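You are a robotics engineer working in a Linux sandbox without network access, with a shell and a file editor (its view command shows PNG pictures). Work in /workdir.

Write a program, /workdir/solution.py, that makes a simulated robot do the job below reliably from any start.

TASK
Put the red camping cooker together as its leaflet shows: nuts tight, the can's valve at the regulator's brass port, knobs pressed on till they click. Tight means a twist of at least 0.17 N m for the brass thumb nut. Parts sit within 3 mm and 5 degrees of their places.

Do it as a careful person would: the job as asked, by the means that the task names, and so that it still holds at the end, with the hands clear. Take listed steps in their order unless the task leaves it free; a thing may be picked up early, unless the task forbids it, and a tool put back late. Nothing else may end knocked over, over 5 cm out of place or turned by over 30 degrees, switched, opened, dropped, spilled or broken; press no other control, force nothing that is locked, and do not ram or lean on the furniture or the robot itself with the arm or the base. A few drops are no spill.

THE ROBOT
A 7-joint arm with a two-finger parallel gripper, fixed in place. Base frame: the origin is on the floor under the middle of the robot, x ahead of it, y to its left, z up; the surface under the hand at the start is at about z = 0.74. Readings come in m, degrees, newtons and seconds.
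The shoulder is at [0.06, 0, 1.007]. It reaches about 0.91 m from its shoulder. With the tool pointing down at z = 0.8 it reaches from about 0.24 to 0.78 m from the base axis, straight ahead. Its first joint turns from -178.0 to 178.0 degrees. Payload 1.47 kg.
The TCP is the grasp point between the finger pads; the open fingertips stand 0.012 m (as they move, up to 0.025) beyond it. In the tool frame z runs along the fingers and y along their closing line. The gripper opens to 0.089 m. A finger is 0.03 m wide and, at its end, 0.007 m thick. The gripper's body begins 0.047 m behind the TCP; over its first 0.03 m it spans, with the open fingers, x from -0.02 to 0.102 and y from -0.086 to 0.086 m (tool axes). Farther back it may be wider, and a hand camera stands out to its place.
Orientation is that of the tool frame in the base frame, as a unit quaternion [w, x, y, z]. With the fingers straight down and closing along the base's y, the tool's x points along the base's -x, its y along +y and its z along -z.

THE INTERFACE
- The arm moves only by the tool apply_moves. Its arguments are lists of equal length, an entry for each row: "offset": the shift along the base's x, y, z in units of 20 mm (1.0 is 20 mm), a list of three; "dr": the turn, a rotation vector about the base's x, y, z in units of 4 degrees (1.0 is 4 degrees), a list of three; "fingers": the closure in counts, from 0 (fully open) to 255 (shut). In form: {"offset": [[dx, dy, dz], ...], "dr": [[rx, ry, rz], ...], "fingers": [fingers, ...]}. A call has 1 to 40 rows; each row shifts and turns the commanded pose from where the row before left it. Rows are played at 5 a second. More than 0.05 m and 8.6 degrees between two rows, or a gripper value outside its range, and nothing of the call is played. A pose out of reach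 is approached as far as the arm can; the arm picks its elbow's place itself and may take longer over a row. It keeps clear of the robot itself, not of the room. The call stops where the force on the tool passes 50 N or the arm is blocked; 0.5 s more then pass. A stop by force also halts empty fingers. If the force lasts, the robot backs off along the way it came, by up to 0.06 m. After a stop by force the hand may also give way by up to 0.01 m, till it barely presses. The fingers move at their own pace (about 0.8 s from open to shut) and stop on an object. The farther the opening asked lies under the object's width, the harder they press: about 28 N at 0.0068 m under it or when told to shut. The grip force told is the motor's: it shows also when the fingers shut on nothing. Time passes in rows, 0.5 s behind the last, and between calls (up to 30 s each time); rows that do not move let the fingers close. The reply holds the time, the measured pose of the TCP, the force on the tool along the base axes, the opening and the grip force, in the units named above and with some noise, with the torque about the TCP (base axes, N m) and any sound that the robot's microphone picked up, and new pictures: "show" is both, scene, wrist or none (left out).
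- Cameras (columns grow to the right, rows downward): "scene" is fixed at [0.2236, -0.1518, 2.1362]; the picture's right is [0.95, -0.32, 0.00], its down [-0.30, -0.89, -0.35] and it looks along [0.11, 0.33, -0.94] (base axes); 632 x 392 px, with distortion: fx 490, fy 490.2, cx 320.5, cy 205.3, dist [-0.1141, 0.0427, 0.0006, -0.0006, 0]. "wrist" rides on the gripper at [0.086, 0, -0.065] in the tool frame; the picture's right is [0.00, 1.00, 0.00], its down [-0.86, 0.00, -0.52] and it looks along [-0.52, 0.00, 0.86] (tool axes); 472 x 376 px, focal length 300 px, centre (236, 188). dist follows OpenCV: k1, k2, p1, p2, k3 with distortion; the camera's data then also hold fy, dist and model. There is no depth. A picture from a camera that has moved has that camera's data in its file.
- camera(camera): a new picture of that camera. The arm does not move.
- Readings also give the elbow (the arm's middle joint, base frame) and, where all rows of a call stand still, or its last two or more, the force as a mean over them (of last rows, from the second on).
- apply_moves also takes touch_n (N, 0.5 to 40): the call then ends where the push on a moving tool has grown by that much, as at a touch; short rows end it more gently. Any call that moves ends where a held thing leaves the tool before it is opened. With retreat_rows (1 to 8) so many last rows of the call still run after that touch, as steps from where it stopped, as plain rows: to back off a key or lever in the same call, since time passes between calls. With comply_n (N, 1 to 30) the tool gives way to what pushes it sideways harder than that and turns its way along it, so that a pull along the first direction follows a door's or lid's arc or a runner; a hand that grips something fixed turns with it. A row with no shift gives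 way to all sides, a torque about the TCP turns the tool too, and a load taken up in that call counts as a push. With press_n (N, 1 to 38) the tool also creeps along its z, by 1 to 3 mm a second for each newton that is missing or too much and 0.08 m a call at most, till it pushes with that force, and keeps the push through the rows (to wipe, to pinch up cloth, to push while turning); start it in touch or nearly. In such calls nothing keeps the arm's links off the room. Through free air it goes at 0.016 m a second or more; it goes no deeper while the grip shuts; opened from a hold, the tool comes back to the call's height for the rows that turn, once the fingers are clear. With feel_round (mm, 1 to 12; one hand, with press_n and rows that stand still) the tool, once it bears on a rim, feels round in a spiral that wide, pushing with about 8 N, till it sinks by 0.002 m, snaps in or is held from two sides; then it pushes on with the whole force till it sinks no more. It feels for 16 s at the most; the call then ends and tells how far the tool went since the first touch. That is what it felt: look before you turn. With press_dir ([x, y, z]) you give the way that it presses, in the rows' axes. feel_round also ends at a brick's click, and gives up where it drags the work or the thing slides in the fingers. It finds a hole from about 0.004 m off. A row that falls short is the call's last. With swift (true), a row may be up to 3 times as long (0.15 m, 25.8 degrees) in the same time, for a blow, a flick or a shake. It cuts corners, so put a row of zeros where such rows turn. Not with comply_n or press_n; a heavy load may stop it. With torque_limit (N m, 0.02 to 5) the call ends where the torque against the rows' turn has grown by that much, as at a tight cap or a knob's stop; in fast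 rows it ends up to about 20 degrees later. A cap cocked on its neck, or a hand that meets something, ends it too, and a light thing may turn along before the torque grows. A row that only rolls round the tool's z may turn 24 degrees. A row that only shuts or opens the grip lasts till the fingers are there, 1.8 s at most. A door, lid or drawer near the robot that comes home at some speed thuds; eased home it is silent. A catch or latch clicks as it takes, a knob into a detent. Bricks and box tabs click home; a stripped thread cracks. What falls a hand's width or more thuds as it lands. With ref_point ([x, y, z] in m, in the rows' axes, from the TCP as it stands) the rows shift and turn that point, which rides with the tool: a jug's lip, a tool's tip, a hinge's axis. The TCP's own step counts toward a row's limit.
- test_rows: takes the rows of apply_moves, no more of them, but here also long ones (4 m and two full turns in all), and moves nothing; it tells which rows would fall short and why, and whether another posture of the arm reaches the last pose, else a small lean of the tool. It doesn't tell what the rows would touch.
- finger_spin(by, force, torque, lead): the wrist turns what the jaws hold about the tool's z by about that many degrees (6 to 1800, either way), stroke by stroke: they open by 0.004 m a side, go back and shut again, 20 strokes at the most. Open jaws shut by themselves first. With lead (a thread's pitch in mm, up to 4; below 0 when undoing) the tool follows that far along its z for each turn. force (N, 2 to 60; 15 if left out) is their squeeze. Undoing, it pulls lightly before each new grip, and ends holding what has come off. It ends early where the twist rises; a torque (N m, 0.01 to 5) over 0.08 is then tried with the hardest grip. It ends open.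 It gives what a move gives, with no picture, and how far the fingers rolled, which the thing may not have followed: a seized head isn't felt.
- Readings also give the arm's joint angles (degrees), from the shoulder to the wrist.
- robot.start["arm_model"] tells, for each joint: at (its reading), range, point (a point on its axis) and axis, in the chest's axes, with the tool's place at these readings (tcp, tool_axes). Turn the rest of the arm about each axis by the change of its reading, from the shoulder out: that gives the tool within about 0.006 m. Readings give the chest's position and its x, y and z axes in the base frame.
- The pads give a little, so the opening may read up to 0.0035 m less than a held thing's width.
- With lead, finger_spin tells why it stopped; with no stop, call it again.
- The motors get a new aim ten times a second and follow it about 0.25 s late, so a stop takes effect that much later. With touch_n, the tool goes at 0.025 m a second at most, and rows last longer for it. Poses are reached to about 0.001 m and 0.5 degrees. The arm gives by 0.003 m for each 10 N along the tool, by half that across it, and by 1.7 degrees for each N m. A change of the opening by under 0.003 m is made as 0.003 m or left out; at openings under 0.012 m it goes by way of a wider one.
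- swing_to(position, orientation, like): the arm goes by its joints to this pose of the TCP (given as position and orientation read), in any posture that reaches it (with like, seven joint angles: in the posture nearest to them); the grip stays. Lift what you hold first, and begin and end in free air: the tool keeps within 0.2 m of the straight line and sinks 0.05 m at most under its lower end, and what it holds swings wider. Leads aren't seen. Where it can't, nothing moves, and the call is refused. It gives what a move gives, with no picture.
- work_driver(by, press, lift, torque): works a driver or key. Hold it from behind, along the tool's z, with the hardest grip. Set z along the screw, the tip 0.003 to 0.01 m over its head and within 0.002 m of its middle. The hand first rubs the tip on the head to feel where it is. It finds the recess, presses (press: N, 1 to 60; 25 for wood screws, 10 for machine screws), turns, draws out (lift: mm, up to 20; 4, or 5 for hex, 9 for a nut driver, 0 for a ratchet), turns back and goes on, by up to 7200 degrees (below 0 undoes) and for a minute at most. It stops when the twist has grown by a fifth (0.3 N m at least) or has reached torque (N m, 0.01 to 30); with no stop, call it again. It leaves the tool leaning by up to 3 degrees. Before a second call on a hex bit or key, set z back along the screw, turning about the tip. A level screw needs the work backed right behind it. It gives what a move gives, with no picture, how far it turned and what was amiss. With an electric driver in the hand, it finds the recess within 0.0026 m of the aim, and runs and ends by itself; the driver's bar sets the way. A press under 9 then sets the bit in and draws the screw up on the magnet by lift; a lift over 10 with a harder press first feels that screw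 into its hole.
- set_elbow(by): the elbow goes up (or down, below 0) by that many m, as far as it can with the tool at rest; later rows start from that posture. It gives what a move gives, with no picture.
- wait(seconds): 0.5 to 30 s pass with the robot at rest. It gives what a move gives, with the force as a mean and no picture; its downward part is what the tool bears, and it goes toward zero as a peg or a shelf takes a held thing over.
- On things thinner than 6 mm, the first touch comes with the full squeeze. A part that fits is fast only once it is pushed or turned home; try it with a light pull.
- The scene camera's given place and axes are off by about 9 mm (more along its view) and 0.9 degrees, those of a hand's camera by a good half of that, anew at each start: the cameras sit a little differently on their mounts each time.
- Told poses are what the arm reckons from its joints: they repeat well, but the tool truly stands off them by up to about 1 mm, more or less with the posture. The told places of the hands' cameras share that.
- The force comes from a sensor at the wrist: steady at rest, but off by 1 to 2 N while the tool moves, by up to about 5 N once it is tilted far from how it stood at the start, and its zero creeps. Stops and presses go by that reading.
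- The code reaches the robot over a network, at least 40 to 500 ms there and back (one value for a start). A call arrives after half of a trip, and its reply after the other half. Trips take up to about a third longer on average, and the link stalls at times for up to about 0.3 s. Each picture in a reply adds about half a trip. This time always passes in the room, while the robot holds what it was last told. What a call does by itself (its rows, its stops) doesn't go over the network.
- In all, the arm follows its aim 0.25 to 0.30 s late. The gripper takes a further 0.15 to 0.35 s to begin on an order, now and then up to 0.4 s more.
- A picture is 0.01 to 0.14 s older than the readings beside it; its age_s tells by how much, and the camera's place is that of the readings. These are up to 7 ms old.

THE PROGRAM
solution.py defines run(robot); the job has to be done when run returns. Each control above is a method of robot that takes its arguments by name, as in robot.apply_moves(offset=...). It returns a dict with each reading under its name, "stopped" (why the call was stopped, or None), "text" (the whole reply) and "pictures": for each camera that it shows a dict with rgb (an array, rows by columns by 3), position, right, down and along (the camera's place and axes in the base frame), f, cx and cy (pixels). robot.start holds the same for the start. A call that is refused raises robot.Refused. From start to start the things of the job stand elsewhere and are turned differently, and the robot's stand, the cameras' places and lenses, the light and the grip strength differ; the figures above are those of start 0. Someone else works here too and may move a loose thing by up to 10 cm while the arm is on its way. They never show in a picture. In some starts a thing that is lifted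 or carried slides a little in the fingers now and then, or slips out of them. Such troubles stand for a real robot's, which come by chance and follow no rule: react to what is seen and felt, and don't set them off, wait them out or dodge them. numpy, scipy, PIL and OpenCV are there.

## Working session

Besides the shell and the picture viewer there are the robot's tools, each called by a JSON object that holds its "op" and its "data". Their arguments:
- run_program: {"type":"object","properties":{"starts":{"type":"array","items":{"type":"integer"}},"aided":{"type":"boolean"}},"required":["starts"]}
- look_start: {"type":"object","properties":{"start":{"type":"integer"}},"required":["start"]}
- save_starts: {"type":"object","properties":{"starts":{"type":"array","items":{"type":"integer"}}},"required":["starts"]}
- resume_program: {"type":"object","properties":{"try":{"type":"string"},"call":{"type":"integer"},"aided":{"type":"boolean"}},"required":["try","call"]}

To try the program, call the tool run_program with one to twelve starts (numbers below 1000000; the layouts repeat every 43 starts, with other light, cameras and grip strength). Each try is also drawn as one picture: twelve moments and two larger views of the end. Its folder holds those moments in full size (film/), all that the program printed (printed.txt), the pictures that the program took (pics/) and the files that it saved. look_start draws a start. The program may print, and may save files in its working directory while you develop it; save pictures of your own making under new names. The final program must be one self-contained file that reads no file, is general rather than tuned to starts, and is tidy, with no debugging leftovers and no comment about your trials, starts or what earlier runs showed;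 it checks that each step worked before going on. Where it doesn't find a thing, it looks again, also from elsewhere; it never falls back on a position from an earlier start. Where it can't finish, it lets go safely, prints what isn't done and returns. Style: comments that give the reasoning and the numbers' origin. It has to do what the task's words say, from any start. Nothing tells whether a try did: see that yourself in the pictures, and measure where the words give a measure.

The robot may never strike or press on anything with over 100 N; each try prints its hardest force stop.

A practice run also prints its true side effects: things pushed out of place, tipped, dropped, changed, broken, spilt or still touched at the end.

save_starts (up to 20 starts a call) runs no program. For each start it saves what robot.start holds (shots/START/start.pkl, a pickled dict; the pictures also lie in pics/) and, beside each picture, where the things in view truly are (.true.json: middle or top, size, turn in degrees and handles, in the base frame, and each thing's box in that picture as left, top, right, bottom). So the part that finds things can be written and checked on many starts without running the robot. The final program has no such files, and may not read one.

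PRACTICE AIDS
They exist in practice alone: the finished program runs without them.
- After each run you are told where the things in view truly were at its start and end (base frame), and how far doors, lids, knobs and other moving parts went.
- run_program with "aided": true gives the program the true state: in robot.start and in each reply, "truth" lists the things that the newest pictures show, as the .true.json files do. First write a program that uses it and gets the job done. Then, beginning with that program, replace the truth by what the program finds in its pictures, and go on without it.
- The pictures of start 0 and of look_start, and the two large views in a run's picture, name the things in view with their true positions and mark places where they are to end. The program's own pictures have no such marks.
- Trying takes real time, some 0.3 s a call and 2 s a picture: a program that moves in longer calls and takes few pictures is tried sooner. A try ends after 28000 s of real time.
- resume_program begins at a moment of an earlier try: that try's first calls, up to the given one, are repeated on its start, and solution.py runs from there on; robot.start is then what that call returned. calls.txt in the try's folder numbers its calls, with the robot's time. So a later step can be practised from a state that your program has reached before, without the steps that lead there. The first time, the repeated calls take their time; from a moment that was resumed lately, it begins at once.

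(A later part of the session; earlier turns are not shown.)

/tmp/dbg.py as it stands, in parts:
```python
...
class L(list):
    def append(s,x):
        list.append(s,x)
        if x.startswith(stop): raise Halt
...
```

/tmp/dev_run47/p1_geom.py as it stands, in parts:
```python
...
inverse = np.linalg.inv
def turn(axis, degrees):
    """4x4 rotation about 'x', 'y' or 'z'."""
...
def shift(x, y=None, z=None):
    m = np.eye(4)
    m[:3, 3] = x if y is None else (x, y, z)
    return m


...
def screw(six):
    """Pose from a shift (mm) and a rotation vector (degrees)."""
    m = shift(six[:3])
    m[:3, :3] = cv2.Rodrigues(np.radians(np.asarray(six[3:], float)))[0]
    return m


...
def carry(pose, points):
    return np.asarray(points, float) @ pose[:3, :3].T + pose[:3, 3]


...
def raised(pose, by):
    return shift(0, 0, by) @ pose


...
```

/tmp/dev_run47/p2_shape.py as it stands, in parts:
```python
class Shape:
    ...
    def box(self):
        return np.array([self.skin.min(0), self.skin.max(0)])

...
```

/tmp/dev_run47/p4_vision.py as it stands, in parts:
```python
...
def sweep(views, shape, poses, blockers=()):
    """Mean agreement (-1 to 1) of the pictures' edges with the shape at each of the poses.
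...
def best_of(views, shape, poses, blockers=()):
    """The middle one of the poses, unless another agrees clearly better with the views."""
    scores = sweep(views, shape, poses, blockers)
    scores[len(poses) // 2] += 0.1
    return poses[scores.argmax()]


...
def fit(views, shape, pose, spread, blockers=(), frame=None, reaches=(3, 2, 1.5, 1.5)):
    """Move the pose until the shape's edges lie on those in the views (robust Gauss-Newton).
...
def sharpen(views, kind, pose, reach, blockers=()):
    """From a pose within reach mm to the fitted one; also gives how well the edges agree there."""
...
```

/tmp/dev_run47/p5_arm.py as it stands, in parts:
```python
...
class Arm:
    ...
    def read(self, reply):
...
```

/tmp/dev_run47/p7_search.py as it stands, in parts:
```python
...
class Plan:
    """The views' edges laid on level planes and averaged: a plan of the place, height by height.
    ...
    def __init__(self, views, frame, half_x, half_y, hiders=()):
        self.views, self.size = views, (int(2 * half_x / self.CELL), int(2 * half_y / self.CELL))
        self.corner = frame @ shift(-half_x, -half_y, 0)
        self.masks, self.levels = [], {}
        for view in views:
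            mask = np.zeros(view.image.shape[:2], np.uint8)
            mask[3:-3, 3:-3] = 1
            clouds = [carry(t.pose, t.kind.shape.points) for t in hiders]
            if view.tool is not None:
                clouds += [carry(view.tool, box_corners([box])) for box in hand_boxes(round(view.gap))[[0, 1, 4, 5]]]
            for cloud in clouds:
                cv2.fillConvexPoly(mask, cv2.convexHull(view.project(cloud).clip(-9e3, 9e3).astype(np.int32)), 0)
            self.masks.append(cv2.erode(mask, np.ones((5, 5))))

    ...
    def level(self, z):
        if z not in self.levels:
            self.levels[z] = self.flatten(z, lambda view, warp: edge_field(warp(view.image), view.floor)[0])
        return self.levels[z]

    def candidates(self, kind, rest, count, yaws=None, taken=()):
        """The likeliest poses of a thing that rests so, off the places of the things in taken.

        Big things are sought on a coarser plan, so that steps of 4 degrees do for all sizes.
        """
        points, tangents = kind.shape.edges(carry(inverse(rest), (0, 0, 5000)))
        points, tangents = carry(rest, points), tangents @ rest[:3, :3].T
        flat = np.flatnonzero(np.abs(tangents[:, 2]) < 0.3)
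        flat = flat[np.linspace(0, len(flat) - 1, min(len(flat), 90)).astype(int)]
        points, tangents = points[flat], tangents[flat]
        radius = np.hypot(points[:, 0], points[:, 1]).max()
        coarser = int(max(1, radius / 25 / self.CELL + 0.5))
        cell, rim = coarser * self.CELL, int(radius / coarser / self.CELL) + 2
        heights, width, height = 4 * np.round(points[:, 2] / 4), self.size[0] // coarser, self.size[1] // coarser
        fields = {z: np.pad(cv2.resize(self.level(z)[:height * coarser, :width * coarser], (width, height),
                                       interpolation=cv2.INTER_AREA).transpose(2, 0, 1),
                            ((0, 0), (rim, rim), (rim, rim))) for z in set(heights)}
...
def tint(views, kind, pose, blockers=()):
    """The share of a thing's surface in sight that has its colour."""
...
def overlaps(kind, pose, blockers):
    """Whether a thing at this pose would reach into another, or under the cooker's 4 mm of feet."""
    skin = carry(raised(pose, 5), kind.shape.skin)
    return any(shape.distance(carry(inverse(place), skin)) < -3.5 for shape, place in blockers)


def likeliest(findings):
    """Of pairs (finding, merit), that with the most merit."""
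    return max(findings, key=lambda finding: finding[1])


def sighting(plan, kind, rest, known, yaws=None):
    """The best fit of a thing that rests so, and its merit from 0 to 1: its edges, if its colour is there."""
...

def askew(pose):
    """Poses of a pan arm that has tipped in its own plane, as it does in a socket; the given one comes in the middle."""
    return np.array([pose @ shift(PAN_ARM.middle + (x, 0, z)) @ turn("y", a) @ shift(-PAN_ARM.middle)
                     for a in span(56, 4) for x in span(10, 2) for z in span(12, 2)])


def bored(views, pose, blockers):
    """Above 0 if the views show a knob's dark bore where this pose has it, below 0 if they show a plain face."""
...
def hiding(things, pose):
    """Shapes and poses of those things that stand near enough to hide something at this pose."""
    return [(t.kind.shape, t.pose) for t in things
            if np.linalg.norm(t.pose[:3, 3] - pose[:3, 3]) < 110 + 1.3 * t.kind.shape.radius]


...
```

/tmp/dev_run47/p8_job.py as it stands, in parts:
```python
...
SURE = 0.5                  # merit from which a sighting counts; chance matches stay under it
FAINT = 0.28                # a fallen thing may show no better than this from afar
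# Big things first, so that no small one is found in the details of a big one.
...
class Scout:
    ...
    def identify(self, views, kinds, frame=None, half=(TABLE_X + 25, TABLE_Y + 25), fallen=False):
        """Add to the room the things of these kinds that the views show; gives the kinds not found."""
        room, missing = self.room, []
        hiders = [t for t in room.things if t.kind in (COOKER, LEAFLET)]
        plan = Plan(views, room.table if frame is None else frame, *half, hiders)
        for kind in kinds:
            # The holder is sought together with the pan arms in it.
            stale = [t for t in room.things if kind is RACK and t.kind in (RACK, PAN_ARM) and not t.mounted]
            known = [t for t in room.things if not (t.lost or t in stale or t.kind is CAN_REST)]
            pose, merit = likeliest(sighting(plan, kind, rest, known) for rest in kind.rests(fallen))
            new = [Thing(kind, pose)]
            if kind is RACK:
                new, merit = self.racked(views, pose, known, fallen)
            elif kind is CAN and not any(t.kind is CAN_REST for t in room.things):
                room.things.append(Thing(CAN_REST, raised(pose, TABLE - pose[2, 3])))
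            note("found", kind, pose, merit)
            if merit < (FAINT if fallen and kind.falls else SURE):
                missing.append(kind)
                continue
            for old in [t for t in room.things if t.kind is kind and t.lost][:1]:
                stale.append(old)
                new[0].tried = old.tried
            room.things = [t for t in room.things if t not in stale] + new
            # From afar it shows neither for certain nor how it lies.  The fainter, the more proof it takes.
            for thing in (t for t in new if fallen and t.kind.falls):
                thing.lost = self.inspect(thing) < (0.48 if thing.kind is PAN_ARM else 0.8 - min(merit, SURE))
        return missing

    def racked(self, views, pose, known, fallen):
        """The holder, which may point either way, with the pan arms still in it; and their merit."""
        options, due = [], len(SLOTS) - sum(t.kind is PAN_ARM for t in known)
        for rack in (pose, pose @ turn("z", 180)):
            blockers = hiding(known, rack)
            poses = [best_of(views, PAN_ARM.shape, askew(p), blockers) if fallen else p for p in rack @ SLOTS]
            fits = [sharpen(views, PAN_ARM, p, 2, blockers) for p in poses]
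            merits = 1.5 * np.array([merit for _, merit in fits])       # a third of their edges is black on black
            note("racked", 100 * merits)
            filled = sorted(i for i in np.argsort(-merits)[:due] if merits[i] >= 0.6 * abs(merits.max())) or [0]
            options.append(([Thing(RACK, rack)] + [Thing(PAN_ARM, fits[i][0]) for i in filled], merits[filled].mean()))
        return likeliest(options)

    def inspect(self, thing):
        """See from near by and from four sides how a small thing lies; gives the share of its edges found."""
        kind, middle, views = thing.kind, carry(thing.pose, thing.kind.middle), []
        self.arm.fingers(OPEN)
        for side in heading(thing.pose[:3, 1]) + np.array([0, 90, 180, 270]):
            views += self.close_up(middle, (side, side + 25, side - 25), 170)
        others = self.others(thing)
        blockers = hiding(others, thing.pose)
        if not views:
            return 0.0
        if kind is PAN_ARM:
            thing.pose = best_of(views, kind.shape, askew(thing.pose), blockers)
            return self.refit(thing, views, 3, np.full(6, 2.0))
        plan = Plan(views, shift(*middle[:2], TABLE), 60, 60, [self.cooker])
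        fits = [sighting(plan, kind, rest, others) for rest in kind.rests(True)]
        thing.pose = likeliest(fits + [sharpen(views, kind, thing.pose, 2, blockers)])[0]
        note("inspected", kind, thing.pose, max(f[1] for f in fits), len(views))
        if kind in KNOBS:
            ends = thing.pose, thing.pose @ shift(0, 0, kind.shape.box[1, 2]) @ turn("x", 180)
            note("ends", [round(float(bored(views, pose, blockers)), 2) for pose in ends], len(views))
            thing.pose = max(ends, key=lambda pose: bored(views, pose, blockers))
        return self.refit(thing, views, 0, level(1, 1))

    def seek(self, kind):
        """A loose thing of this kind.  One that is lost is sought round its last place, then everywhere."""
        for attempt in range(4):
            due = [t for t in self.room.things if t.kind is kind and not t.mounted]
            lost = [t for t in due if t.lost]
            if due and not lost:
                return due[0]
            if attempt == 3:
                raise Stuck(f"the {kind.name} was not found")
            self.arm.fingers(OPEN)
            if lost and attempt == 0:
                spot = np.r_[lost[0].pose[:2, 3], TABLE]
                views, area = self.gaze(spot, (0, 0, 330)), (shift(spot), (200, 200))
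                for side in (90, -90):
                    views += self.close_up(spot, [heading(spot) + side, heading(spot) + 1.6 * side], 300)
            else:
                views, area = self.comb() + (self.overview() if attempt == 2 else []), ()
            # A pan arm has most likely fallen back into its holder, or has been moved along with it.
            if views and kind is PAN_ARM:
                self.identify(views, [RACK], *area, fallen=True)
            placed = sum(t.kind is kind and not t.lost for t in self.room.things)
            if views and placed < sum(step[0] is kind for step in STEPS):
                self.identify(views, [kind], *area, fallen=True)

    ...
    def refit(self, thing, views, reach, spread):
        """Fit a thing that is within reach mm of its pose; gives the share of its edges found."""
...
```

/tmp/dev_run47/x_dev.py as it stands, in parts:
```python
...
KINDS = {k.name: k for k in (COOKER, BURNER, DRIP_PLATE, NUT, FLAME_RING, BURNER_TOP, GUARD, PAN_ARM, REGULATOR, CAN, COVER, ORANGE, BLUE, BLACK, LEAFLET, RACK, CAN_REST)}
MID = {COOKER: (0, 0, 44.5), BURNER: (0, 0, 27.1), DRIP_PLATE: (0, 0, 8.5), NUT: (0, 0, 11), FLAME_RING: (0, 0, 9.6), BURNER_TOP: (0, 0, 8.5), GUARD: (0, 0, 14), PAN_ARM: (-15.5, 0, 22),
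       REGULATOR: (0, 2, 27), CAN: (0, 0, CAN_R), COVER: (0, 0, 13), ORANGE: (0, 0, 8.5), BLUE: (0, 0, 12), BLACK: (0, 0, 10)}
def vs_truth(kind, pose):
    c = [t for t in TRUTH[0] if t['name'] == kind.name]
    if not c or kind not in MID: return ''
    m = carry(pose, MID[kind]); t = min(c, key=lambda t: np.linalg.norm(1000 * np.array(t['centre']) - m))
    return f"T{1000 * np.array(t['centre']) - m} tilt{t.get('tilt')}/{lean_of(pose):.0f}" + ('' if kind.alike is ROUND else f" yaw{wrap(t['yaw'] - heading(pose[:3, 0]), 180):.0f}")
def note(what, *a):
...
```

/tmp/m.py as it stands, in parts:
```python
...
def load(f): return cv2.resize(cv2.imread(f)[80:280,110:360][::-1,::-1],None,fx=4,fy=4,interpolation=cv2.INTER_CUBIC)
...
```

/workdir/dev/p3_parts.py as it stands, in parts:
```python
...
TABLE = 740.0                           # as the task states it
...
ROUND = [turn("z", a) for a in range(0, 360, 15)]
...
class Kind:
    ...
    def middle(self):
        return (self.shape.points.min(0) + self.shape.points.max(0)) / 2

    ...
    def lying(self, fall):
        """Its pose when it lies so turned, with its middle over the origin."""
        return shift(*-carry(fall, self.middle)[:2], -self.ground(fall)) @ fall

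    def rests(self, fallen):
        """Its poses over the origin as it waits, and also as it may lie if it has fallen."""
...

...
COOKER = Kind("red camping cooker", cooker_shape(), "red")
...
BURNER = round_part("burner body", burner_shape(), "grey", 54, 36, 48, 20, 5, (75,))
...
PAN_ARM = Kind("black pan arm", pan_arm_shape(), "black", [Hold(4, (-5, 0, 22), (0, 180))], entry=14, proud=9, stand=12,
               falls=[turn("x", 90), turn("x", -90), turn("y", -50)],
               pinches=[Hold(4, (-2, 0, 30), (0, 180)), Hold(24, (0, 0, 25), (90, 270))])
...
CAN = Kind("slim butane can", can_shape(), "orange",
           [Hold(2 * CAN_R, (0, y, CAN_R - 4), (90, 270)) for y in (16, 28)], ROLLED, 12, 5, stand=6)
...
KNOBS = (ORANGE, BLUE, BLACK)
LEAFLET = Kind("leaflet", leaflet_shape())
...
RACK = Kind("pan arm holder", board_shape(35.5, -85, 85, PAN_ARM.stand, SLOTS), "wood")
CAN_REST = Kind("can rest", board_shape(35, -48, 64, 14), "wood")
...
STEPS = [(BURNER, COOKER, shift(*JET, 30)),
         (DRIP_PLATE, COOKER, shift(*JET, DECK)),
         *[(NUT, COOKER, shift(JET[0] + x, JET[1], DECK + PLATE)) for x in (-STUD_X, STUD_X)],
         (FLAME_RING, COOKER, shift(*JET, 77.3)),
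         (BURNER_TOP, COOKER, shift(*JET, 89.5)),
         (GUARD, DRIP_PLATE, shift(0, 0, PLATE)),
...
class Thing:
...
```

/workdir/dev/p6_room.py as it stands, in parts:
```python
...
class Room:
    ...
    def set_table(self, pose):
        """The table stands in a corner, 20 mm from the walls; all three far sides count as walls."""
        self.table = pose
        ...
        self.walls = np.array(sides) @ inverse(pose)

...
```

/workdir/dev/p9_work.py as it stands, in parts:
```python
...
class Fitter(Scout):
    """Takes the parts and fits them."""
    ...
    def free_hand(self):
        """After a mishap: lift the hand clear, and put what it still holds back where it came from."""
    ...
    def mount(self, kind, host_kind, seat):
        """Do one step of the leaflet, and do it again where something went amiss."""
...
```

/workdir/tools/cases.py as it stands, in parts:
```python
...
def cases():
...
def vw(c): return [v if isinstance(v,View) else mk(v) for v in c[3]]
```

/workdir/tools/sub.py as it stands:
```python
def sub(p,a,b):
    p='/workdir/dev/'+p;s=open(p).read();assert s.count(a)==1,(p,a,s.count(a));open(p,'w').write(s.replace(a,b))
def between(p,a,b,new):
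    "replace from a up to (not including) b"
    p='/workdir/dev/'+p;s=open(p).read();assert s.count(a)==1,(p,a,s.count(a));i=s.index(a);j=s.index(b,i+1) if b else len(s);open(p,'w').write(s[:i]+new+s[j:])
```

```bash
cd /workdir && python3 - <<'E'
exec(open('tools/sub.py').read())
sub('p7_search.py','''        flat = np.flatnonzero(np.abs(tangents[:, 2]) < 0.3)
''','''        slopes = np.abs(tangents[:, 2])
        flat = np.flatnonzero(slopes < np.clip(np.median(slopes) + 0.05, 0.3, 0.85))   # steep edges smear out
''')
E
cat > /tmp/t1.py <<'E'
exec(open('/workdir/tools/cases.py').read())
C=[c for c in cases() if c[6]['centre'][2]<0.778 and not (c[1] is PAN_ARM and c[6]['centre'][2]>0.77)]; print(len(C))
part=int(sys.argv[1]); G=[]
for c in C[part::2]:
    tag,kind,things,_,area,table,tr=c; views=vw(c)
    plan=Plan(views,area[0],*area[1],[t for t in things if t.kind in (COOKER,LEAFLET)])
    known=[t for t in things if not (t.lost or t.kind is CAN_REST)]
    fits=[sighting(plan,kind,rest,known) for rest in kind.rests(True)]
    err=[np.linalg.norm(carry(p,MID[kind])-1000*np.array(tr['centre'])) for p,m in fits]
    b=int(np.argmax([m for _,m in fits]))
    tints=[tint(views,kind,p,hiding(known,p)) for p,m in fits]
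    if err[b]>4 or fits[b][1]<0.4: print(tag,kind.name,'tilt',tr.get('tilt'),'z',tr['centre'][2],'BAD' if err[b]>15 else '',[(round(e),round(m,2),round(t,2)) for e,(_,m),t in zip(err,fits,tints)],flush=True)
    else: G.append((kind.name,round(tints[b],2)))
for n in sorted({g[0] for g in G}): print(n,sorted(g[1] for g in G if g[0]==n))
E
(python3 /tmp/t1.py 0 > /tmp/o0 2>&1 & python3 /tmp/t1.py 1 > /tmp/o1 2>&1; wait); cat /tmp/o0 /tmp/o1
```

```text
218
36_48#11 black pan arm tilt 51 z 0.763 BAD [(201, 0.21, 0.03), (182, 0.15, 0.31), (185, 0.33, 0.2), (181, 0.38, 0.24), (114, 0.16, 0.1)]
36_49#8 black pan arm tilt 51 z 0.763 BAD [(214, 0.26, 0.21), (213, 0.2, 0.12), (162, 0.1, 0.0), (171, 0.34, 0.3), (76, 0.28, 0.19)]
36_52#12 black pan arm tilt 180 z 0.762 BAD [(210, 0.17, 0.34), (207, 0.2, 0.27), (212, 0.31, 0.34), (219, 0.3, 0.34), (24, 0.52, 0.17)]
37_48#21 black pan arm tilt 51 z 0.763 BAD [(202, 0.16, 0.02), (178, 0.19, 0.35), (183, 0.33, 0.2), (185, 0.3, 0.32), (195, 0.12, 0.28)]
37_49#17 black pan arm tilt 0 z 0.762 BAD [(150, 0.06, 0.02), (165, 0.06, 0.02), (195, 0.37, 0.26), (201, 0.28, 0.45), (195, 0.08, 0.27)]
37_55#9 black pan arm tilt 51 z 0.763 BAD [(185, 0.2, 0.88), (179, 0.23, 0.41), (125, 0.28, 0.12), (147, 0.23, 0.46), (162, 0.09, 0.02)]
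37_56#13 black pan arm tilt 51 z 0.763 BAD [(148, 0.21, 0.28), (135, 0.23, 0.21), (164, 0.38, 0.28), (165, 0.41, 0.26), (142, 0.13, 0.23)]
37_59#13 black pan arm tilt 51 z 0.763 BAD [(187, 0.29, 0.22), (186, 0.32, 0.21), (139, 0.16, 0.11), (154, 0.35, 0.26), (110, 0.14, 0.2)]
black burner top [0.31, 0.43, 0.44, 0.45, 0.46, 0.47, 0.48, 0.48, 0.5, 0.53, 0.57, 0.6, 0.6, 0.62, 0.62, 0.66, 0.68]
black gas knob [0.64, 0.66, 0.67, 0.69, 0.7, 0.71, 0.73, 0.74, 0.74, 0.74, 0.74, 0.74, 0.75, 0.76, 0.77, 0.77, 0.78, 0.79]
black pan arm [0.12]
brass flame ring [0.11, 0.17, 0.21, 0.22, 0.3, 0.34, 0.35, 0.35, 0.44, 0.49, 0.51, 0.65]
brass thumb nut [0.49, 0.55, 0.55, 0.58, 0.59, 0.64, 0.67, 0.68, 0.69, 0.69, 0.7, 0.7, 0.71, 0.71, 0.71, 0.71, 0.72, 0.73, 0.73, 0.73, 0.73, 0.73, 0.74, 0.76, 0.77, 0.77, 0.77, 0.8, 0.8, 0.87]
burner body [0.94, 0.95, 0.96, 0.97, 0.99, 0.99, 1.0, 1.0, 1.0, 1.0, 1.0, 1.0, 1.0, 1.0, 1.0, 1.0, 1.0, 1.0, 1.0, 1.0]
gas regulator [0.95, 0.97]
orange spark button [0.44]
218
50_111 burner body tilt 144 z 0.777  [(14, 0.16, 1.0), (135, 0.16, 0.99), (11, 0.25, 0.99)]
36_48#0 burner body tilt 76 z 0.761 BAD [(24, 0.1, 1.0), (225, 0.16, 0.91), (268, 0.1, 0.99)]
36_52#6 black burner top tilt 0 z 0.76 BAD [(165, 0.03, 0.0), (237, 0.21, 0.09), (164, 0.03, 0.01)]
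37_48#23 black pan arm tilt 66 z 0.767 BAD [(202, 0.18, 0.08), (14, 0.33, 0.29), (193, 0.19, 0.11), (217, 0.33, 0.26), (32, 0.32, 0.12)]
37_49#15 black pan arm tilt 51 z 0.763 BAD [(121, 0.28, 0.48), (118, 0.19, 0.39), (207, 0.32, 0.27), (215, 0.49, 0.47), (122, 0.41, 0.4)]
37_49#19 black pan arm tilt 51 z 0.763 BAD [(50, 0.2, 0.23), (55, 0.2, 0.38), (132, 0.31, 0.24), (124, 0.06, 0.0), (56, 0.32, 0.44)]
39_49#0 burner body tilt 75 z 0.762  [(105, 0.12, 0.89), (12, 0.21, 0.88), (36, 0.11, 0.98)]
39_52#4 brass thumb nut tilt 180 z 0.751  [(9, 0.16, 0.49), (15, 0.14, 0.19), (11, 0.17, 0.27), (14, 0.14, 0.39)]
39_52#6 black burner top tilt 180 z 0.748  [(7, 0.47, 0.45), (185, 0.12, 0.58), (5, 0.34, 0.74)]
41_61#7 brass thumb nut tilt 90 z 0.752  [(8, 0.31, 0.4), (3, 0.32, 0.91), (3, 0.35, 0.8), (3, 0.23, 0.78)]
black burner top [0.3, 0.39, 0.41, 0.44, 0.47, 0.48, 0.48, 0.48, 0.48, 0.5, 0.51, 0.52, 0.54, 0.57, 0.58, 0.58, 0.58, 0.63, 0.7]
black gas knob [0.62, 0.64, 0.64, 0.68, 0.68, 0.69, 0.69, 0.69, 0.71, 0.73, 0.75, 0.76, 0.78, 0.8, 0.81, 0.81]
black pan arm [0.33]
brass flame ring [0.14, 0.2, 0.21, 0.23, 0.24, 0.3, 0.42, 0.49, 0.6]
brass thumb nut [0.48, 0.53, 0.57, 0.57, 0.6, 0.6, 0.62, 0.62, 0.65, 0.67, 0.67, 0.68, 0.68, 0.69, 0.69, 0.69, 0.71, 0.72, 0.72, 0.72, 0.73, 0.74, 0.74, 0.75, 0.76, 0.79, 0.79, 0.79, 0.82]
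burner body [0.92, 0.93, 0.97, 0.98, 0.98, 0.99, 1.0, 1.0, 1.0, 1.0, 1.0, 1.0, 1.0, 1.0, 1.0, 1.0, 1.0, 1.0]
gas regulator [0.95, 0.96, 0.97, 1.0, 1.0, 1.0]
orange spark button [0.45]
```

```bash
cd /workdir && python3 - <<'E'
exec(open('tools/sub.py').read())
sub('p7_search.py','''def askew(pose):
''','''def propped(plan, kind, known):
    """The best fit of a thing that leans on a neighbour in whatever way, and the share of its edges found."""
    views, blockers, poses = plan.views, hiding(known, plan.frame), []
    spins = (0,) if kind.alike is ROUND else range(0, 360, 20)
    for lean, spin, z in itertools.product(range(10, 180, 16), spins, {0, kind.stand}):
        rest = raised(kind.lying(turn("y", lean) @ turn("z", spin)), z)
        poses += plan.candidates(kind, rest, 2, range(0, 360, 10))[0]
    poses = [pose for pose in poses if not overlaps(kind, pose, blockers)]
    fits = [(plan.frame, 0.0)]
    for pose in sorted(poses, key=lambda p: -sweep(views, kind.shape, [p], blockers)[0])[:12]:
        for reaches in ((8, 6, 4), (4, 3, 2, 1.5, 1.5)):
            pose, found = fit(views, kind.shape, pose, np.full(6, 5.0), blockers, shift(carry(pose, kind.middle)), reaches)
        fits.append((pose, found * (tint(views, kind, pose, blockers) > 0.1 and not overlaps(kind, pose, blockers))))
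    return likeliest(fits)


def askew(pose):
''')
sub('p7_search.py','''        self.corner = frame @ shift(-half_x, -half_y, 0)
''','''        self.frame, self.corner = frame, frame @ shift(-half_x, -half_y, 0)
''')
between('p8_job.py','''            pose, merit = likeliest(sighting(plan, kind, rest, known) for rest in kind.rests(fallen))
''','''    def racked(''','''            sightings = [sighting(plan, kind, rest, known) for rest in kind.rests(fallen)]
            if fallen and kind.falls:
                self.single_out(kind, sightings)
                continue
            pose, merit = likeliest(sightings)
            new = [Thing(kind, pose)]
            if kind is RACK:
                new, merit = self.racked(views, pose, known, fallen)
            elif kind is CAN and not any(t.kind is CAN_REST for t in room.things):
                room.things.append(Thing(CAN_REST, raised(pose, TABLE - pose[2, 3])))
            note("found", kind, pose, merit)
            if merit < SURE:
                missing.append(kind)
                continue
            for old in [t for t in room.things if t.kind is kind and t.lost][:1]:
                stale.append(old)
                new[0].tried = old.tried
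            room.things = [t for t in room.things if t not in stale] + new
            for thing in (t for t in new if fallen and t.kind is PAN_ARM):
                thing.lost = self.inspect(thing) < 0.48
        return missing

    def single_out(self, kind, sightings):
        """Inspect the sightings of a fallen thing in turn.  The fainter one is, the more proof it takes."""
        lost, spots = [t for t in self.room.things if t.kind is kind and t.lost], []
        for pose, merit in sorted(sightings, key=lambda s: -s[1]):
            spot = carry(pose, kind.middle)
            note("found", kind, pose, merit)
            if merit < FAINT or any(np.linalg.norm(spot - other) < 30 for other in spots):
                continue
            if not lost:
                lost = [Thing(kind, pose, lost=True)]
                self.room.things += lost
            spots.append(spot)
            lost[0].pose = pose
            if self.inspect(lost[0]) > (0.48 if kind is PAN_ARM else 0.8 - np.clip(merit, 0.25, SURE)):
                lost[0].lost = False
                return

''')
between('p8_job.py','''        if kind is PAN_ARM:
            thing.pose = best_of(views, kind.shape, askew(thing.pose), blockers)
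''','''    def seek(''','''        plan = Plan(views, shift(*middle[:2], TABLE), 60, 60, [self.cooker])
        if kind is PAN_ARM:
            thing.pose = best_of(views, kind.shape, askew(thing.pose), blockers)
            found = self.refit(thing, views, 3, np.full(6, 2.0))
        else:
            fits = [sighting(plan, kind, rest, others) for rest in kind.rests(True)]
            thing.pose = likeliest(fits + [sharpen(views, kind, thing.pose, 2, blockers)])[0]
            found = self.refit(thing, views, 0, level(1, 1))
        if found < 0.55:                            # a right pose seldom shows fewer of its edges from so near
            leaning = propped(plan, kind, others)
            note("propped", kind.name, leaning[1], vs_truth(kind, leaning[0]), found)
            if leaning[1] > max(0.5, found + 0.12):
                thing.pose, found = leaning
        if kind in KNOBS:
            ends = thing.pose, thing.pose @ shift(0, 0, kind.shape.box[1, 2]) @ turn("x", 180)
            note("ends", [round(float(bored(views, pose, blockers)), 2) for pose in ends], len(views))
            thing.pose = max(ends, key=lambda pose: bored(views, pose, blockers))
        return found

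''')
sub('p8_job.py','FAINT = 0.28 ','FAINT = 0.18 ')
E
cat > dev/x_res.py <<'E'
def restore(robot, run, start, i, kind):
    "state of the program at log entry i (a drop) of an earlier try"
    import re
    d = f'/workdir/runs/{run:03d}_start{start}'
    log = pickle.load(open(d + '/log.pkl', 'rb')); e, prev = log[i], log[i - 1]
    robot.start['arm_model'] = pickle.load(open(f'/workdir/shots/{start}/start.pkl', 'rb'))['arm_model']
    f = Fitter(robot); note("job", f)
    f.arm.mount = inverse(e['tool']) @ e['cam']
    f.room.set_table(screw(np.array(re.findall(r' table \[(.*?)\]', open(d + '/notes.txt').read())[-1].split(), float)))
    things = [Thing(KINDS[n], p) for n, p in prev['things']]
    for t in things: t.mounted = t.kind is COOKER or t.pose[2, 3] > TABLE + 14
    f.cooker = things[0]; f.room.things = things + [Thing(kind, e['pose'], lost=True)]
    return f
def run(robot):
    burner = robot.start['t'] < 500
    f = restore(robot, 50, 111, 4, BURNER) if burner else restore(robot, 50, 100, 121, PAN_ARM)
    try:
        f.free_hand()
        for step in (STEPS[:1] if burner else STEPS[8:10]): f.mount(*step)
        print('done')
    except Trouble as e: print('failed', e)
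    note("end")
E
./build.sh dev/x_res.py; python3 -c "import solution"; awk '$2>120 && $2<126' runs/050_start111/calls.txt; awk '$2>1278 && $2<1286' runs/050_start100/calls.txt
```

```text
59 120.9 s swing_to
60 122.5 s apply_moves
61 122.7 s camera
62 124.3 s apply_moves
554 1278.6 s swing_to
555 1280.0 s swing_to
556 1281.5 s apply_moves
557 1281.7 s camera
558 1283.6 s apply_moves
559 1285.7 s apply_moves
```

{"op": "save_starts", "data": {"starts": [100,111]}}

```text
shots/100: start.pkl, pics/000_scene.true.json, pics/000_wrist.true.json
shots/111: start.pkl, pics/000_scene.true.json, pics/000_wrist.true.json
```

{"op": "resume_program", "data": {"try": "050_start111", "call": 60, "aided": true}}

```text
start 111: the program ran to its end; ended at 1513 s after 704 calls; force stops 0; side effects: none; picture: runs/052_start111/film.png
truly, at the start (base frame, m): red camping cooker middle [0.526, 0.414, 0.784], turned -46.0 degrees; burner body middle [0.426, 0.611, 0.767], turned -133.0 degrees; brass flame ring middle [0.308, 0.359, 0.749], turned 101.0 degrees; black burner top middle [0.411, 0.288, 0.748], turned 121.0 degrees; steel drip plate middle [0.216, 0.537, 0.748], turned 162.0 degrees; wind guard ring middle [0.315, 0.738, 0.754], turned 157.0 degrees; black pan arm middle [0.533, 0.134, 0.774], turned -45.0 degrees; black pan arm middle [0.563, 0.164, 0.774], turned -45.0 degrees; black pan arm middle [0.593, 0.194, 0.774], turned -45.0 degrees; black pan arm middle [0.622, 0.224, 0.774], turned -45.0 degrees; gas regulator middle [0.634, 0.057, 0.767], turned 161.0 degrees; slim butane can middle [0.801, 0.164, 0.771], turned -50.0 degrees; red bay cover middle [0.779, 0.329, 0.753], turned -53.0 degrees; brass thumb nut middle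 [0.375, 0.231, 0.751], turned -21.0 degrees; brass thumb nut middle [0.458, 0.229, 0.751], turned -17.0 degrees; black gas knob middle [0.697, 0.18, 0.75], turned -163.0 degrees
truly, at the end (base frame, m): red camping cooker middle [0.526, 0.414, 0.784], turned -46.0 degrees; burner body middle [0.508, 0.459, 0.797], turned 123.0 degrees; brass flame ring middle [0.308, 0.359, 0.749], turned 101.0 degrees; black burner top middle [0.411, 0.288, 0.748], turned 121.0 degrees; steel drip plate middle [0.211, 0.534, 0.748], turned 163.0 degrees; wind guard ring middle [0.308, 0.745, 0.754], turned 156.0 degrees; black pan arm middle [0.533, 0.134, 0.774], turned -45.0 degrees; black pan arm middle [0.563, 0.164, 0.774], turned -45.0 degrees; black pan arm middle [0.593, 0.194, 0.774], turned -45.0 degrees; black pan arm middle [0.622, 0.224, 0.774], turned -45.0 degrees; gas regulator middle [0.634, 0.057, 0.767], turned 161.0 degrees; slim butane can middle [0.801, 0.164, 0.771], turned -50.0 degrees; red bay cover middle [0.779, 0.329, 0.753], turned -53.0 degrees; brass thumb nut middle [0.458, 0.229, 0.751], turned -17.0 degrees; black gas knob middle [0.697, 0.18, 0.75], turned -163.0 degrees; orange spark button middle [0.702, 0.022, 0.748], turned 68.0 degrees
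done
```

{"op": "resume_program", "data": {"try": "050_start100", "call": 556, "aided": true}}

```text
start 100: the program ran to its end; ended at 2825 s after 645 calls; force stops 0; side effects: camp arm is still touched; picture: runs/053_start100/film.png
truly, at the start (base frame, m): red camping cooker middle [0.54, 0.377, 0.784], turned -42.0 degrees; burner body middle [0.471, 0.599, 0.767], turned -178.0 degrees; brass flame ring middle [0.302, 0.307, 0.749], turned -46.0 degrees; black burner top middle [0.356, 0.217, 0.748], turned -6.0 degrees; steel drip plate middle [0.216, 0.472, 0.748], turned 70.0 degrees; wind guard ring middle [0.369, 0.691, 0.754], turned 147.0 degrees; black pan arm middle [0.526, 0.062, 0.774], turned -46.0 degrees; black pan arm middle [0.556, 0.091, 0.774], turned -46.0 degrees; black pan arm middle [0.586, 0.12, 0.774], turned -46.0 degrees; black pan arm middle [0.617, 0.149, 0.774], turned -46.0 degrees; gas regulator middle [0.731, 0.026, 0.767], turned -41.0 degrees; slim butane can middle [0.835, 0.142, 0.771], turned -13.0 degrees; red bay cover middle [0.74, 0.245, 0.753], turned -41.0 degrees; brass thumb nut middle [0.513, 0.172, 0.751], turned 42.0 degrees; brass thumb nut middle [0.425, 0.146, 0.751], turned 29.0 degrees; black gas knob middle [0.575, -0.021, 0.75], turned -57.0 degrees
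truly, at the end (base frame, m): red camping cooker middle [0.54, 0.377, 0.784], turned -42.0 degrees; burner body middle [0.519, 0.42, 0.797], turned 149.0 degrees; brass flame ring middle [0.52, 0.42, 0.826], turned -157.0 degrees; black burner top middle [0.521, 0.42, 0.837], turned -49.0 degrees; steel drip plate middle [0.519, 0.42, 0.824], turned -42.0 degrees; wind guard ring middle [0.519, 0.42, 0.833], turned 149.0 degrees; black pan arm middle [0.584, 0.423, 0.841], turned 2.0 degrees; black pan arm middle [0.512, 0.489, 0.863], turned 46.0 degrees; black pan arm middle [0.588, 0.117, 0.774], turned -45.0 degrees; black pan arm middle [0.618, 0.146, 0.774], turned -45.0 degrees; gas regulator middle [0.731, 0.026, 0.767], turned -41.0 degrees; slim butane can middle [0.835, 0.142, 0.771], turned -13.0 degrees; red bay cover middle [0.74, 0.245, 0.753], turned -41.0 degrees; brass thumb nut middle [0.572, 0.371, 0.83], turned 165.0 degrees; brass thumb nut middle [0.464, 0.469, 0.83], turned 50.0 degrees; black gas knob middle [0.575, -0.021, 0.75], turned -57.0 degrees
failed the black pan arm does not go into its place
```

```bash
cd /workdir && for r in runs/051* runs/052*; do echo == $r; cut -c1-170 $r/notes.txt | grep -vE "refit red|held" | head -50; done
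```

```text
== runs/051*
== runs/052_start111
  found burner body [367.3 685.3 794.3] m=0.24 T[-3.3  3.7  9.8] tilt144/0
  [0] t=177 refit burner body d=[-0. -0. -0.  0.  0.  0.] f=0.20 gap=88.8 T[-11.2   6.2   9.8] tilt144/0
  t=177 propped burner body 0.77 T[-0.2 -0.4 -0.4] tilt144/36 0.20
  t=177 way burner body 30 60 1.76 0.27 True
  [1] t=189 refit burner body d=[ 0.5 -0.2  0.1  0.   0.   0.7] f=0.70 gap=66.8 T[-0.7 -0.1 -0.5] tilt144/36
  [2] t=195 refit burner body d=[ 0.2  0.1  0.   0.   0.  -0.1] f=0.64 gap=66.8 T[-0.9 -0.2 -0.5] tilt144/36
  [3] t=195 refit burner body d=[-0.5 -0.1  0.3  0.   0.  -0.3] f=0.70 gap=66.8 T[-0.4 -0.2 -0.7] tilt144/36
  t=202 refused 3 [ 71.5  53.4   3.7  55.3 -33.2  60.5 -74.6] [ 54.8  28.8   0.  107.4 -46.2  -2.4  44.4]
  t=219 lowered [ 0.2 -0.2  0. ] [-0.1 -1.1  4.2] 
  found burner body [393.4 611.9 755.5] m=0.58 T[-0.3 -0.1 -1.5] tilt76/75
  [7] t=277 refit burner body d=[ 0.  0. -0. -0.  0.  0.] f=0.55 gap=88.8 T[-0.6 -0.1 -1.5] tilt76/75
  t=277 propped burner body 0.71 T[-0.5 -0.1 -0.4] tilt76/75 0.55
  t=277 way burner body 15 90 0.60 1.22 True
  [8] t=293 refit burner body d=[ 0.  -0.3 -0.2 -0.   0.   0. ] f=0.87 gap=66.8 T[-0.5  0.2 -0.2] tilt76/75
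  [9] t=298 refit burner body d=[-0.3 -0.5  0.   0.  -0.  -0.1] f=0.81 gap=66.8 T[-0.2  0.6 -0.2] tilt76/75
  [10] t=298 refit burner body d=[ 0.4  0.5  0.8  0.  -0.   0.1] f=0.87 gap=66.8 T[-0.6  0.1 -1. ] tilt76/75
  t=322 lowered [-0.   1.3  0.3] [-1.  -1.6  5.2] 
  found burner body [388.  652.8 755.5] m=0.50 T[-0.4 -0.2 -1.5] tilt76/75
  [14] t=373 refit burner body d=[-0.  -0.1 -0.   0.   0.   0.1] f=0.48 gap=88.8 T[-0.3 -0.  -1.5] tilt76/75
  t=373 propped burner body 0.77 T[-0.3 -0.3 -0.4] tilt76/75 0.48
  t=373 way burner body 37 75 1.01 0.27 True
  [15] t=397 refit burner body d=[ 0.1  0.1 -0.1  0.   0.   0.1] f=0.63 gap=66.8 T[-0.4 -0.4 -0.3] tilt76/75
  [16] t=403 refit burner body d=[-0.1 -0.2  0.  -0.  -0.  -0. ] f=0.62 gap=66.8 T[-0.4 -0.2 -0.3] tilt76/75
  [17] t=403 refit burner body d=[-0.   0.1  0.3  0.   0.   0. ] f=0.63 gap=66.8 T[-0.3 -0.3 -0.6] tilt76/75
  t=422 lowered [-0.   0.1 -1. ] [ 1.1 -0.1  2. ] 
  found burner body [384.8 640.5 755.5] m=0.53 T[-0.8 -0.  -1.5] tilt76/75
  [21] t=474 refit burner body d=[-0.1  0.  -0.   0.   0.   0. ] f=0.56 gap=88.8 T[-0.5 -0.2 -1.5] tilt76/75
  t=474 way burner body 23 75 1.27 0.31 True
  [22] t=495 refit burner body d=[-0.1 -0.2 -0.6  0.   0.  -0. ] f=0.79 gap=67.6 T[-0.4 -0.  -0.9] tilt76/75
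  [23] t=501 refit burner body d=[-0.2 -0.3  0.  -0.  -0.   0. ] f=0.70 gap=67.6 T[-0.1  0.2 -0.9] tilt76/75
  [24] t=501 refit burner body d=[ 0.1  0.1  0.2 -0.  -0.   0. ] f=0.79 gap=67.6 T[-0.2  0.1 -1.1] tilt76/75
  t=521 lowered [ 0.1  0.1 -1.3] [0.7 0.2 1.2] 
  found burner body [388.2 649.8 755.5] m=0.50 T[-0.8 -0.1 -1.5] tilt76/75
  [28] t=570 refit burner body d=[ 0.1  0.1 -0.   0.   0.  -0.1] f=0.54 gap=88.8 T[-0.7 -0.2 -1.5] tilt76/75
  t=570 propped burner body 0.81 T[-0.8 -0.4 -0.4] tilt76/75 0.54
  t=570 way burner body 18 75 1.47 0.27 True
  [29] t=593 refit burner body d=[-0.1  0.1  0.2  0.   0.  -0.1] f=0.85 gap=66.8 T[-0.6 -0.5 -0.5] tilt76/75
  [30] t=599 refit burner body d=[-0.  -0.1  0.  -0.  -0.   0.1] f=0.72 gap=66.8 T[-0.6 -0.4 -0.5] tilt76/75
  [31] t=599 refit burner body d=[ 0.   0.1  0.2  0.   0.  -0.1] f=0.81 gap=66.8 T[-0.6 -0.6 -0.7] tilt76/75
  t=620 lowered [ 0.2  0.4 -3.1] [0.5 0.6 0.3] 
  found burner body [387.3 650.5 755.5] m=0.52 T[-0.7  0.2 -1.5] tilt76/75
  [35] t=672 refit burner body d=[ 0.1  0.1 -0.   0.   0.  -0.1] f=0.51 gap=88.8 T[-0.5  0.2 -1.5] tilt76/75
  t=672 propped burner body 0.75 T[-0.5  0.2 -0.3] tilt76/75 0.51
  t=672 way burner body 22 75 1.15 0.30 True
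  [36] t=694 refit burner body d=[-0.1  0.2  0.  -0.  -0.  -0.1] f=0.77 gap=66.8 T[-0.4  0.  -0.4] tilt76/75
  [37] t=699 refit burner body d=[-0.1 -0.1  0.  -0.  -0.   0.1] f=0.62 gap=66.8 T[-0.3  0.1 -0.4] tilt76/75
  [38] t=699 refit burner body d=[ 0.   0.1  0.4 -0.  -0.   0. ] f=0.74 gap=66.8 T[-0.4 -0.1 -0.8] tilt76/75
  t=719 lowered [ 0.6  0.8 -0.8] [ 0.3 -0.9  4.2] 
  found burner body [387.8 651.3 755.5] m=0.50 T[-0.7  0.  -1.5] tilt76/75
  [42] t=773 refit burner body d=[-0.   0.  -0.   0.   0.   0.1] f=0.48 gap=88.8 T[-0.6 -0.1 -1.5] tilt76/75cut: 'runs/051*/notes.txt': No such file or directory
```

```bash
cd /workdir && grep -E "way |TROUBLE|found|noway" runs/052*/notes.txt | cut -c1-120 | sed -n '13,60p'; echo; grep -vE "refit red" runs/053*/notes.txt | cut -c1-165 | head -60; grep -c way runs/053*/notes.txt
```

```text
  t=723 TROUBLE the burner body cannot be held as its place needs it
  found burner body [387.8 651.3 755.5] m=0.50 T[-0.7  0.  -1.5] tilt76/75
  t=773 way burner body 23 75 1.12 0.37 True
  found burner body [384.9 639.7 755.5] m=0.54 T[-0.9 -0.2 -1.5] tilt76/75
  t=873 way burner body 29 75 1.46 0.30 True
  found burner body [384.8 640.8 755.5] m=0.54 T[-1.1 -0.1 -1.5] tilt76/75
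  t=972 way burner body 27 75 1.04 0.30 True
  found burner body [385.7 640.8 755.5] m=0.53 T[-0.9  0.2 -1.5] tilt76/75
  t=1073 way burner body 14 75 1.54 0.27 True
  found burner body [388.5 651.7 755.5] m=0.50 T[-0.4  0.  -1.5] tilt76/75
  t=1172 way burner body 16 75 1.10 0.36 True
  found burner body [389.3 651.7 755.5] m=0.49 T[-0.1 -0.3 -1.5] tilt76/75
  t=1272 way burner body 15 78 1.18 1.13 True
  t=1328 TROUBLE the burner body cannot be held as its place needs it
  found burner body [386.1 648.5 755.5] m=0.50 T[-1.  -0.2 -1.5] tilt76/75
  t=1379 way burner body 15 72 9.82 1.43 True
  found burner body [408.3 634.7 740. ] m=0.70 T[-0.3  0.3 -0.1] tilt0/0
  t=1469 way burner body 10 10 0.76 0.26 False

  t=1310 racked [36.4 60.1 52.9 35.6]
  t=1310 racked [31.9 54.5 92.6 79.9]
  found pan arm holder [575.5  98.8 740. ] m=0.86 
  [0] t=1338 refit black pan arm d=[-0.7  0.6  0.   0.5  1.  -0.1] f=0.72 gap=88.3 T[ 0.7  0.1 -0.3] tilt0/1 yaw1
  [1] t=1362 refit black pan arm d=[-1.   0.9 -0.1  0.2  0.7  0.3] f=0.69 gap=88.3 T[ 1.  -0.6 -0.1] tilt0/1 yaw1
  found black pan arm [476.7 -63.9 742. ] m=0.43 T[106.5 154.4  32. ] tilt0/90 yaw0
  [2] t=1391 refit black pan arm d=[-3.2  3.2  0.8 -1.8 -0.2  0.2] f=0.20 gap=88.3 T[109.8 151.2  31.9] tilt0/89 yaw0
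  t=1391 propped black pan arm 0.29 T[ 39.4 154.2 -14.2] tilt51/10 yaw3 0.20
  found black pan arm [396.   64.3 742. ] m=0.39 T[112.5 115.2   9. ] tilt51/90 yaw-88
  [3] t=1441 refit black pan arm d=[ 0.3 -0.3 -0.3 -1.3 -0.1 -0.7] f=0.22 gap=88.3 T[111.2 125.4   8.7] tilt51/89 yaw-87
  t=1441 propped black pan arm 0.00 T[128.  115.2 -11. ] tilt51/0 yaw-43 0.22
  found black pan arm [637.1 170.5 740. ] m=0.13 T[-30.8 -14.4  12. ] tilt0/0 yaw-4
  found black pan arm [668.9 156.  749.2] m=0.12 T[-29.9 -26.7  22.5] tilt0/50 yaw-6
  found black pan arm [592.1 175.5 752. ] m=0.12 T[ 14.6 -18.9  -0. ] tilt0/0 yaw-2
  t=1503 racked [43.4 55.6 60.4 59.8]
  t=1503 racked [42.1 62.4 56.5 48.2]
  found pan arm holder [574.9 100.7 740. ] m=0.59 
  [4] t=1532 refit black pan arm d=[ 0.6  1.3 -0.2  0.6  0.6  0.5] f=0.22 gap=88.3 T[30.3 26.9 -5.7] tilt0/49 yaw4
  t=1532 propped black pan arm 0.59 T[-6.3  5.  -1.5] tilt51/40 yaw1 0.22
  [5] t=1577 refit black pan arm d=[-0.8 -2.  -0.7 -1.7 -0.7  0.4] f=0.60 gap=88.3 T[ 1.  -0.2 -0.8] tilt0/2 yaw1
  [6] t=1600 refit black pan arm d=[-0.8 -1.5 -1.1 -1.6 -0.6  0.6] f=0.55 gap=88.3 T[ 1.  -0.7 -0.5] tilt0/3 yaw2
  t=1600 propped black pan arm 0.54 T[ 2.   1.4 -0.4] tilt0/6 yaw2 0.55
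  t=1600 way black pan arm 40 0 0.82 1.49 False
  [7] t=1641 refit black pan arm d=[-1.3 -0.7 -0.3 -0.   0.   0.7] f=0.60 gap=17.3 T[-5.3  5.4 -1.1] tilt51/40 yaw-0
  [8] t=1647 refit black pan arm d=[ 0.3 -0.1 -0.  -0.   0.   0.1] f=0.60 gap=17.3 T[-5.6  5.5 -1.1] tilt51/40 yaw-0
  [9] t=1647 refit black pan arm d=[-0.1  0.1 -0.2 -0.   0.  -0.1] f=0.60 gap=17.3 T[-5.4  5.4 -0.9] tilt51/40 yaw-0
  [10] t=1649 held black pan arm d=[ 0.2  0.2 -0.  -0.1  0.   0.1] f=0.00 gap=4.0 T[-5.6  5.2  0.1] tilt51/40 yaw-1
  [11] t=1659 held black pan arm d=[ 0.  0.  0. -0.  0. -0.] f=0.00 gap=4.0 T[-0.6  5.4 -4.9] tilt90/0 yaw39
  [13] t=1661 held black pan arm d=[ 0.  0.  0. -0. -0.  0.] f=0.00 gap=4.0 T[ 0.2  5.  -4.9] tilt90/0 yaw39
  t=1666 lowered [-0.1 -0.9 10.1] [ 0.   1.  -0.2] stopped in row 10: the force on the tool changed by as much 
  t=1668 pushed [-0.3  0.3 10. ] [-3.3 -2.5  8.1] None
  t=1684 felt [-3.  -3.8  9.9] [ 0.5 -0.1  6.8] None
  [15] t=1688 held black pan arm d=[ 0.  0.  0. -0. -0.  0.] f=0.00 gap=4.0 T[ 0.1  5.5 -5.4] tilt90/1 yaw89
  [17] t=1691 held black pan arm d=[ 0.  0.  0.  0. -0. -0.] f=0.00 gap=4.0 T[-0.1  5.6 -5.2] tilt90/0 yaw-21
  t=1695 lowered [-0.2  0.5  9.9] [ 0.3  0.9 -0.2] stopped in row 11: the force on the tool changed by as much 
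  t=1697 pushed [0.1 0.7 9.9] [-2.2 -1.9  7.9] None
  t=1714 felt [-0.2 -3.7  9.5] [-1.1  0.2  6.9] None
  [19] t=1719 held black pan arm d=[ 0.  0.  0. -0. -0.  0.] f=0.00 gap=4.0 T[-0.3  6.  -5.4] tilt90/0 yaw64
  [21] t=1721 held black pan arm d=[ 0.  0.  0.  0.  0. -0.] f=0.00 gap=4.0 T[-0.2  5.2 -4.8] tilt90/0 yaw64
  t=1726 lowered [ 0.   0.6 10. ] [ 0.3  0.7 -0.3] stopped in row 12: the force on the tool changed by as much 
  t=1728 pushed [ 0.2  0.7 10. ] [-1.4 -0.7  8.1] None
  t=1744 felt [-2.1 -7.3  9.8] [ 1.3 -0.8  6.7] None
  t=1746 TROUBLE the black pan arm does not go into its place
  [23] t=1755 held black pan arm d=[ 0.  0.  0. -0. -0.  0.] f=0.00 gap=4.0 T[-5.2  4.7 -0.1] tilt51/40 yaw-1
  [24] t=1757 held black pan arm d=[ 0.  0.  0.  0.  0. -0.] f=0.00 gap=4.0 T[-5.7  5.2 -0.3] tilt51/40 yaw-2
  t=1763 lowered [ 0.4  0.  -0.5] [0.  1.1 2.3] 
  t=1768 way black pan arm 46 6 5.72 0.71 False
  [25] t=1791 refit black pan arm d=[ 1.2 -0.   0.3 -0.   0.  -0.5] f=0.71 gap=16.8 T[-5.5  5.6 -1.2] tilt51/40 yaw0
  [26] t=1797 refit black pan arm d=[ 0.4  0.2 -0.  -0.   0.  -0. ] f=0.75 gap=16.8 T[-5.9  5.4 -1.2] tilt51/40 yaw0
  [27] t=1797 refit black pan arm d=[-0.1 -0.1 -0.3 -0.   0.  -0.1] f=0.64 gap=16.8 T[-5.7  5.5 -0.9] tilt51/40 yaw0
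  [28] t=1799 held black pan arm d=[-0.1 -0.2 -0.1 -0.1 -0.   0. ] f=0.00 gap=4.0 T[-5.6  4.7  0.1] tilt51/40 yaw-1
  [29] t=1811 held black pan arm d=[0. 0. 0. 0. 0. 0.] f=0.00 gap=4.0 T[ 0.   5.5 -5.7] tilt90/0 yaw-14
  [31] t=1813 held black pan arm d=[ 0.  0.  0.  0. -0.  0.] f=0.00 gap=4.0 T[-0.2  6.  -5.7] tilt90/1 yaw73
  t=1818 lowered [ 0.1 -0.  10.2] [0.3 1.  0. ] stopped in row 10: the force on the tool changed by as much 
  t=1819 pushed [ 0.2  0.2 10.2] [-2.5 -2.2  7.9] None
  t=1836 felt [-0.8 -4.4 10.4] [-1.3  0.2  7.2] None
  [33] t=1842 held black pan arm d=[ 0.  0.  0. -0. -0.  0.] f=0.00 gap=4.0 T[ 0.   5.7 -4.8] tilt90/0 yaw58
  [35] t=1844 held black pan arm d=[0. 0. 0. 0. 0. 0.] f=0.00 gap=4.0 T[-0.   5.6 -5.4] tilt90/0 yaw-45
  t=1849 lowered [-0.3 -0.1 10.5] [0.1 1.  0.2] stopped in row 12: the force on the tool changed by as much 
  t=1850 pushed [-0.2 -0.  10.5] [-2.6 -2.2  8. ] None
8
```

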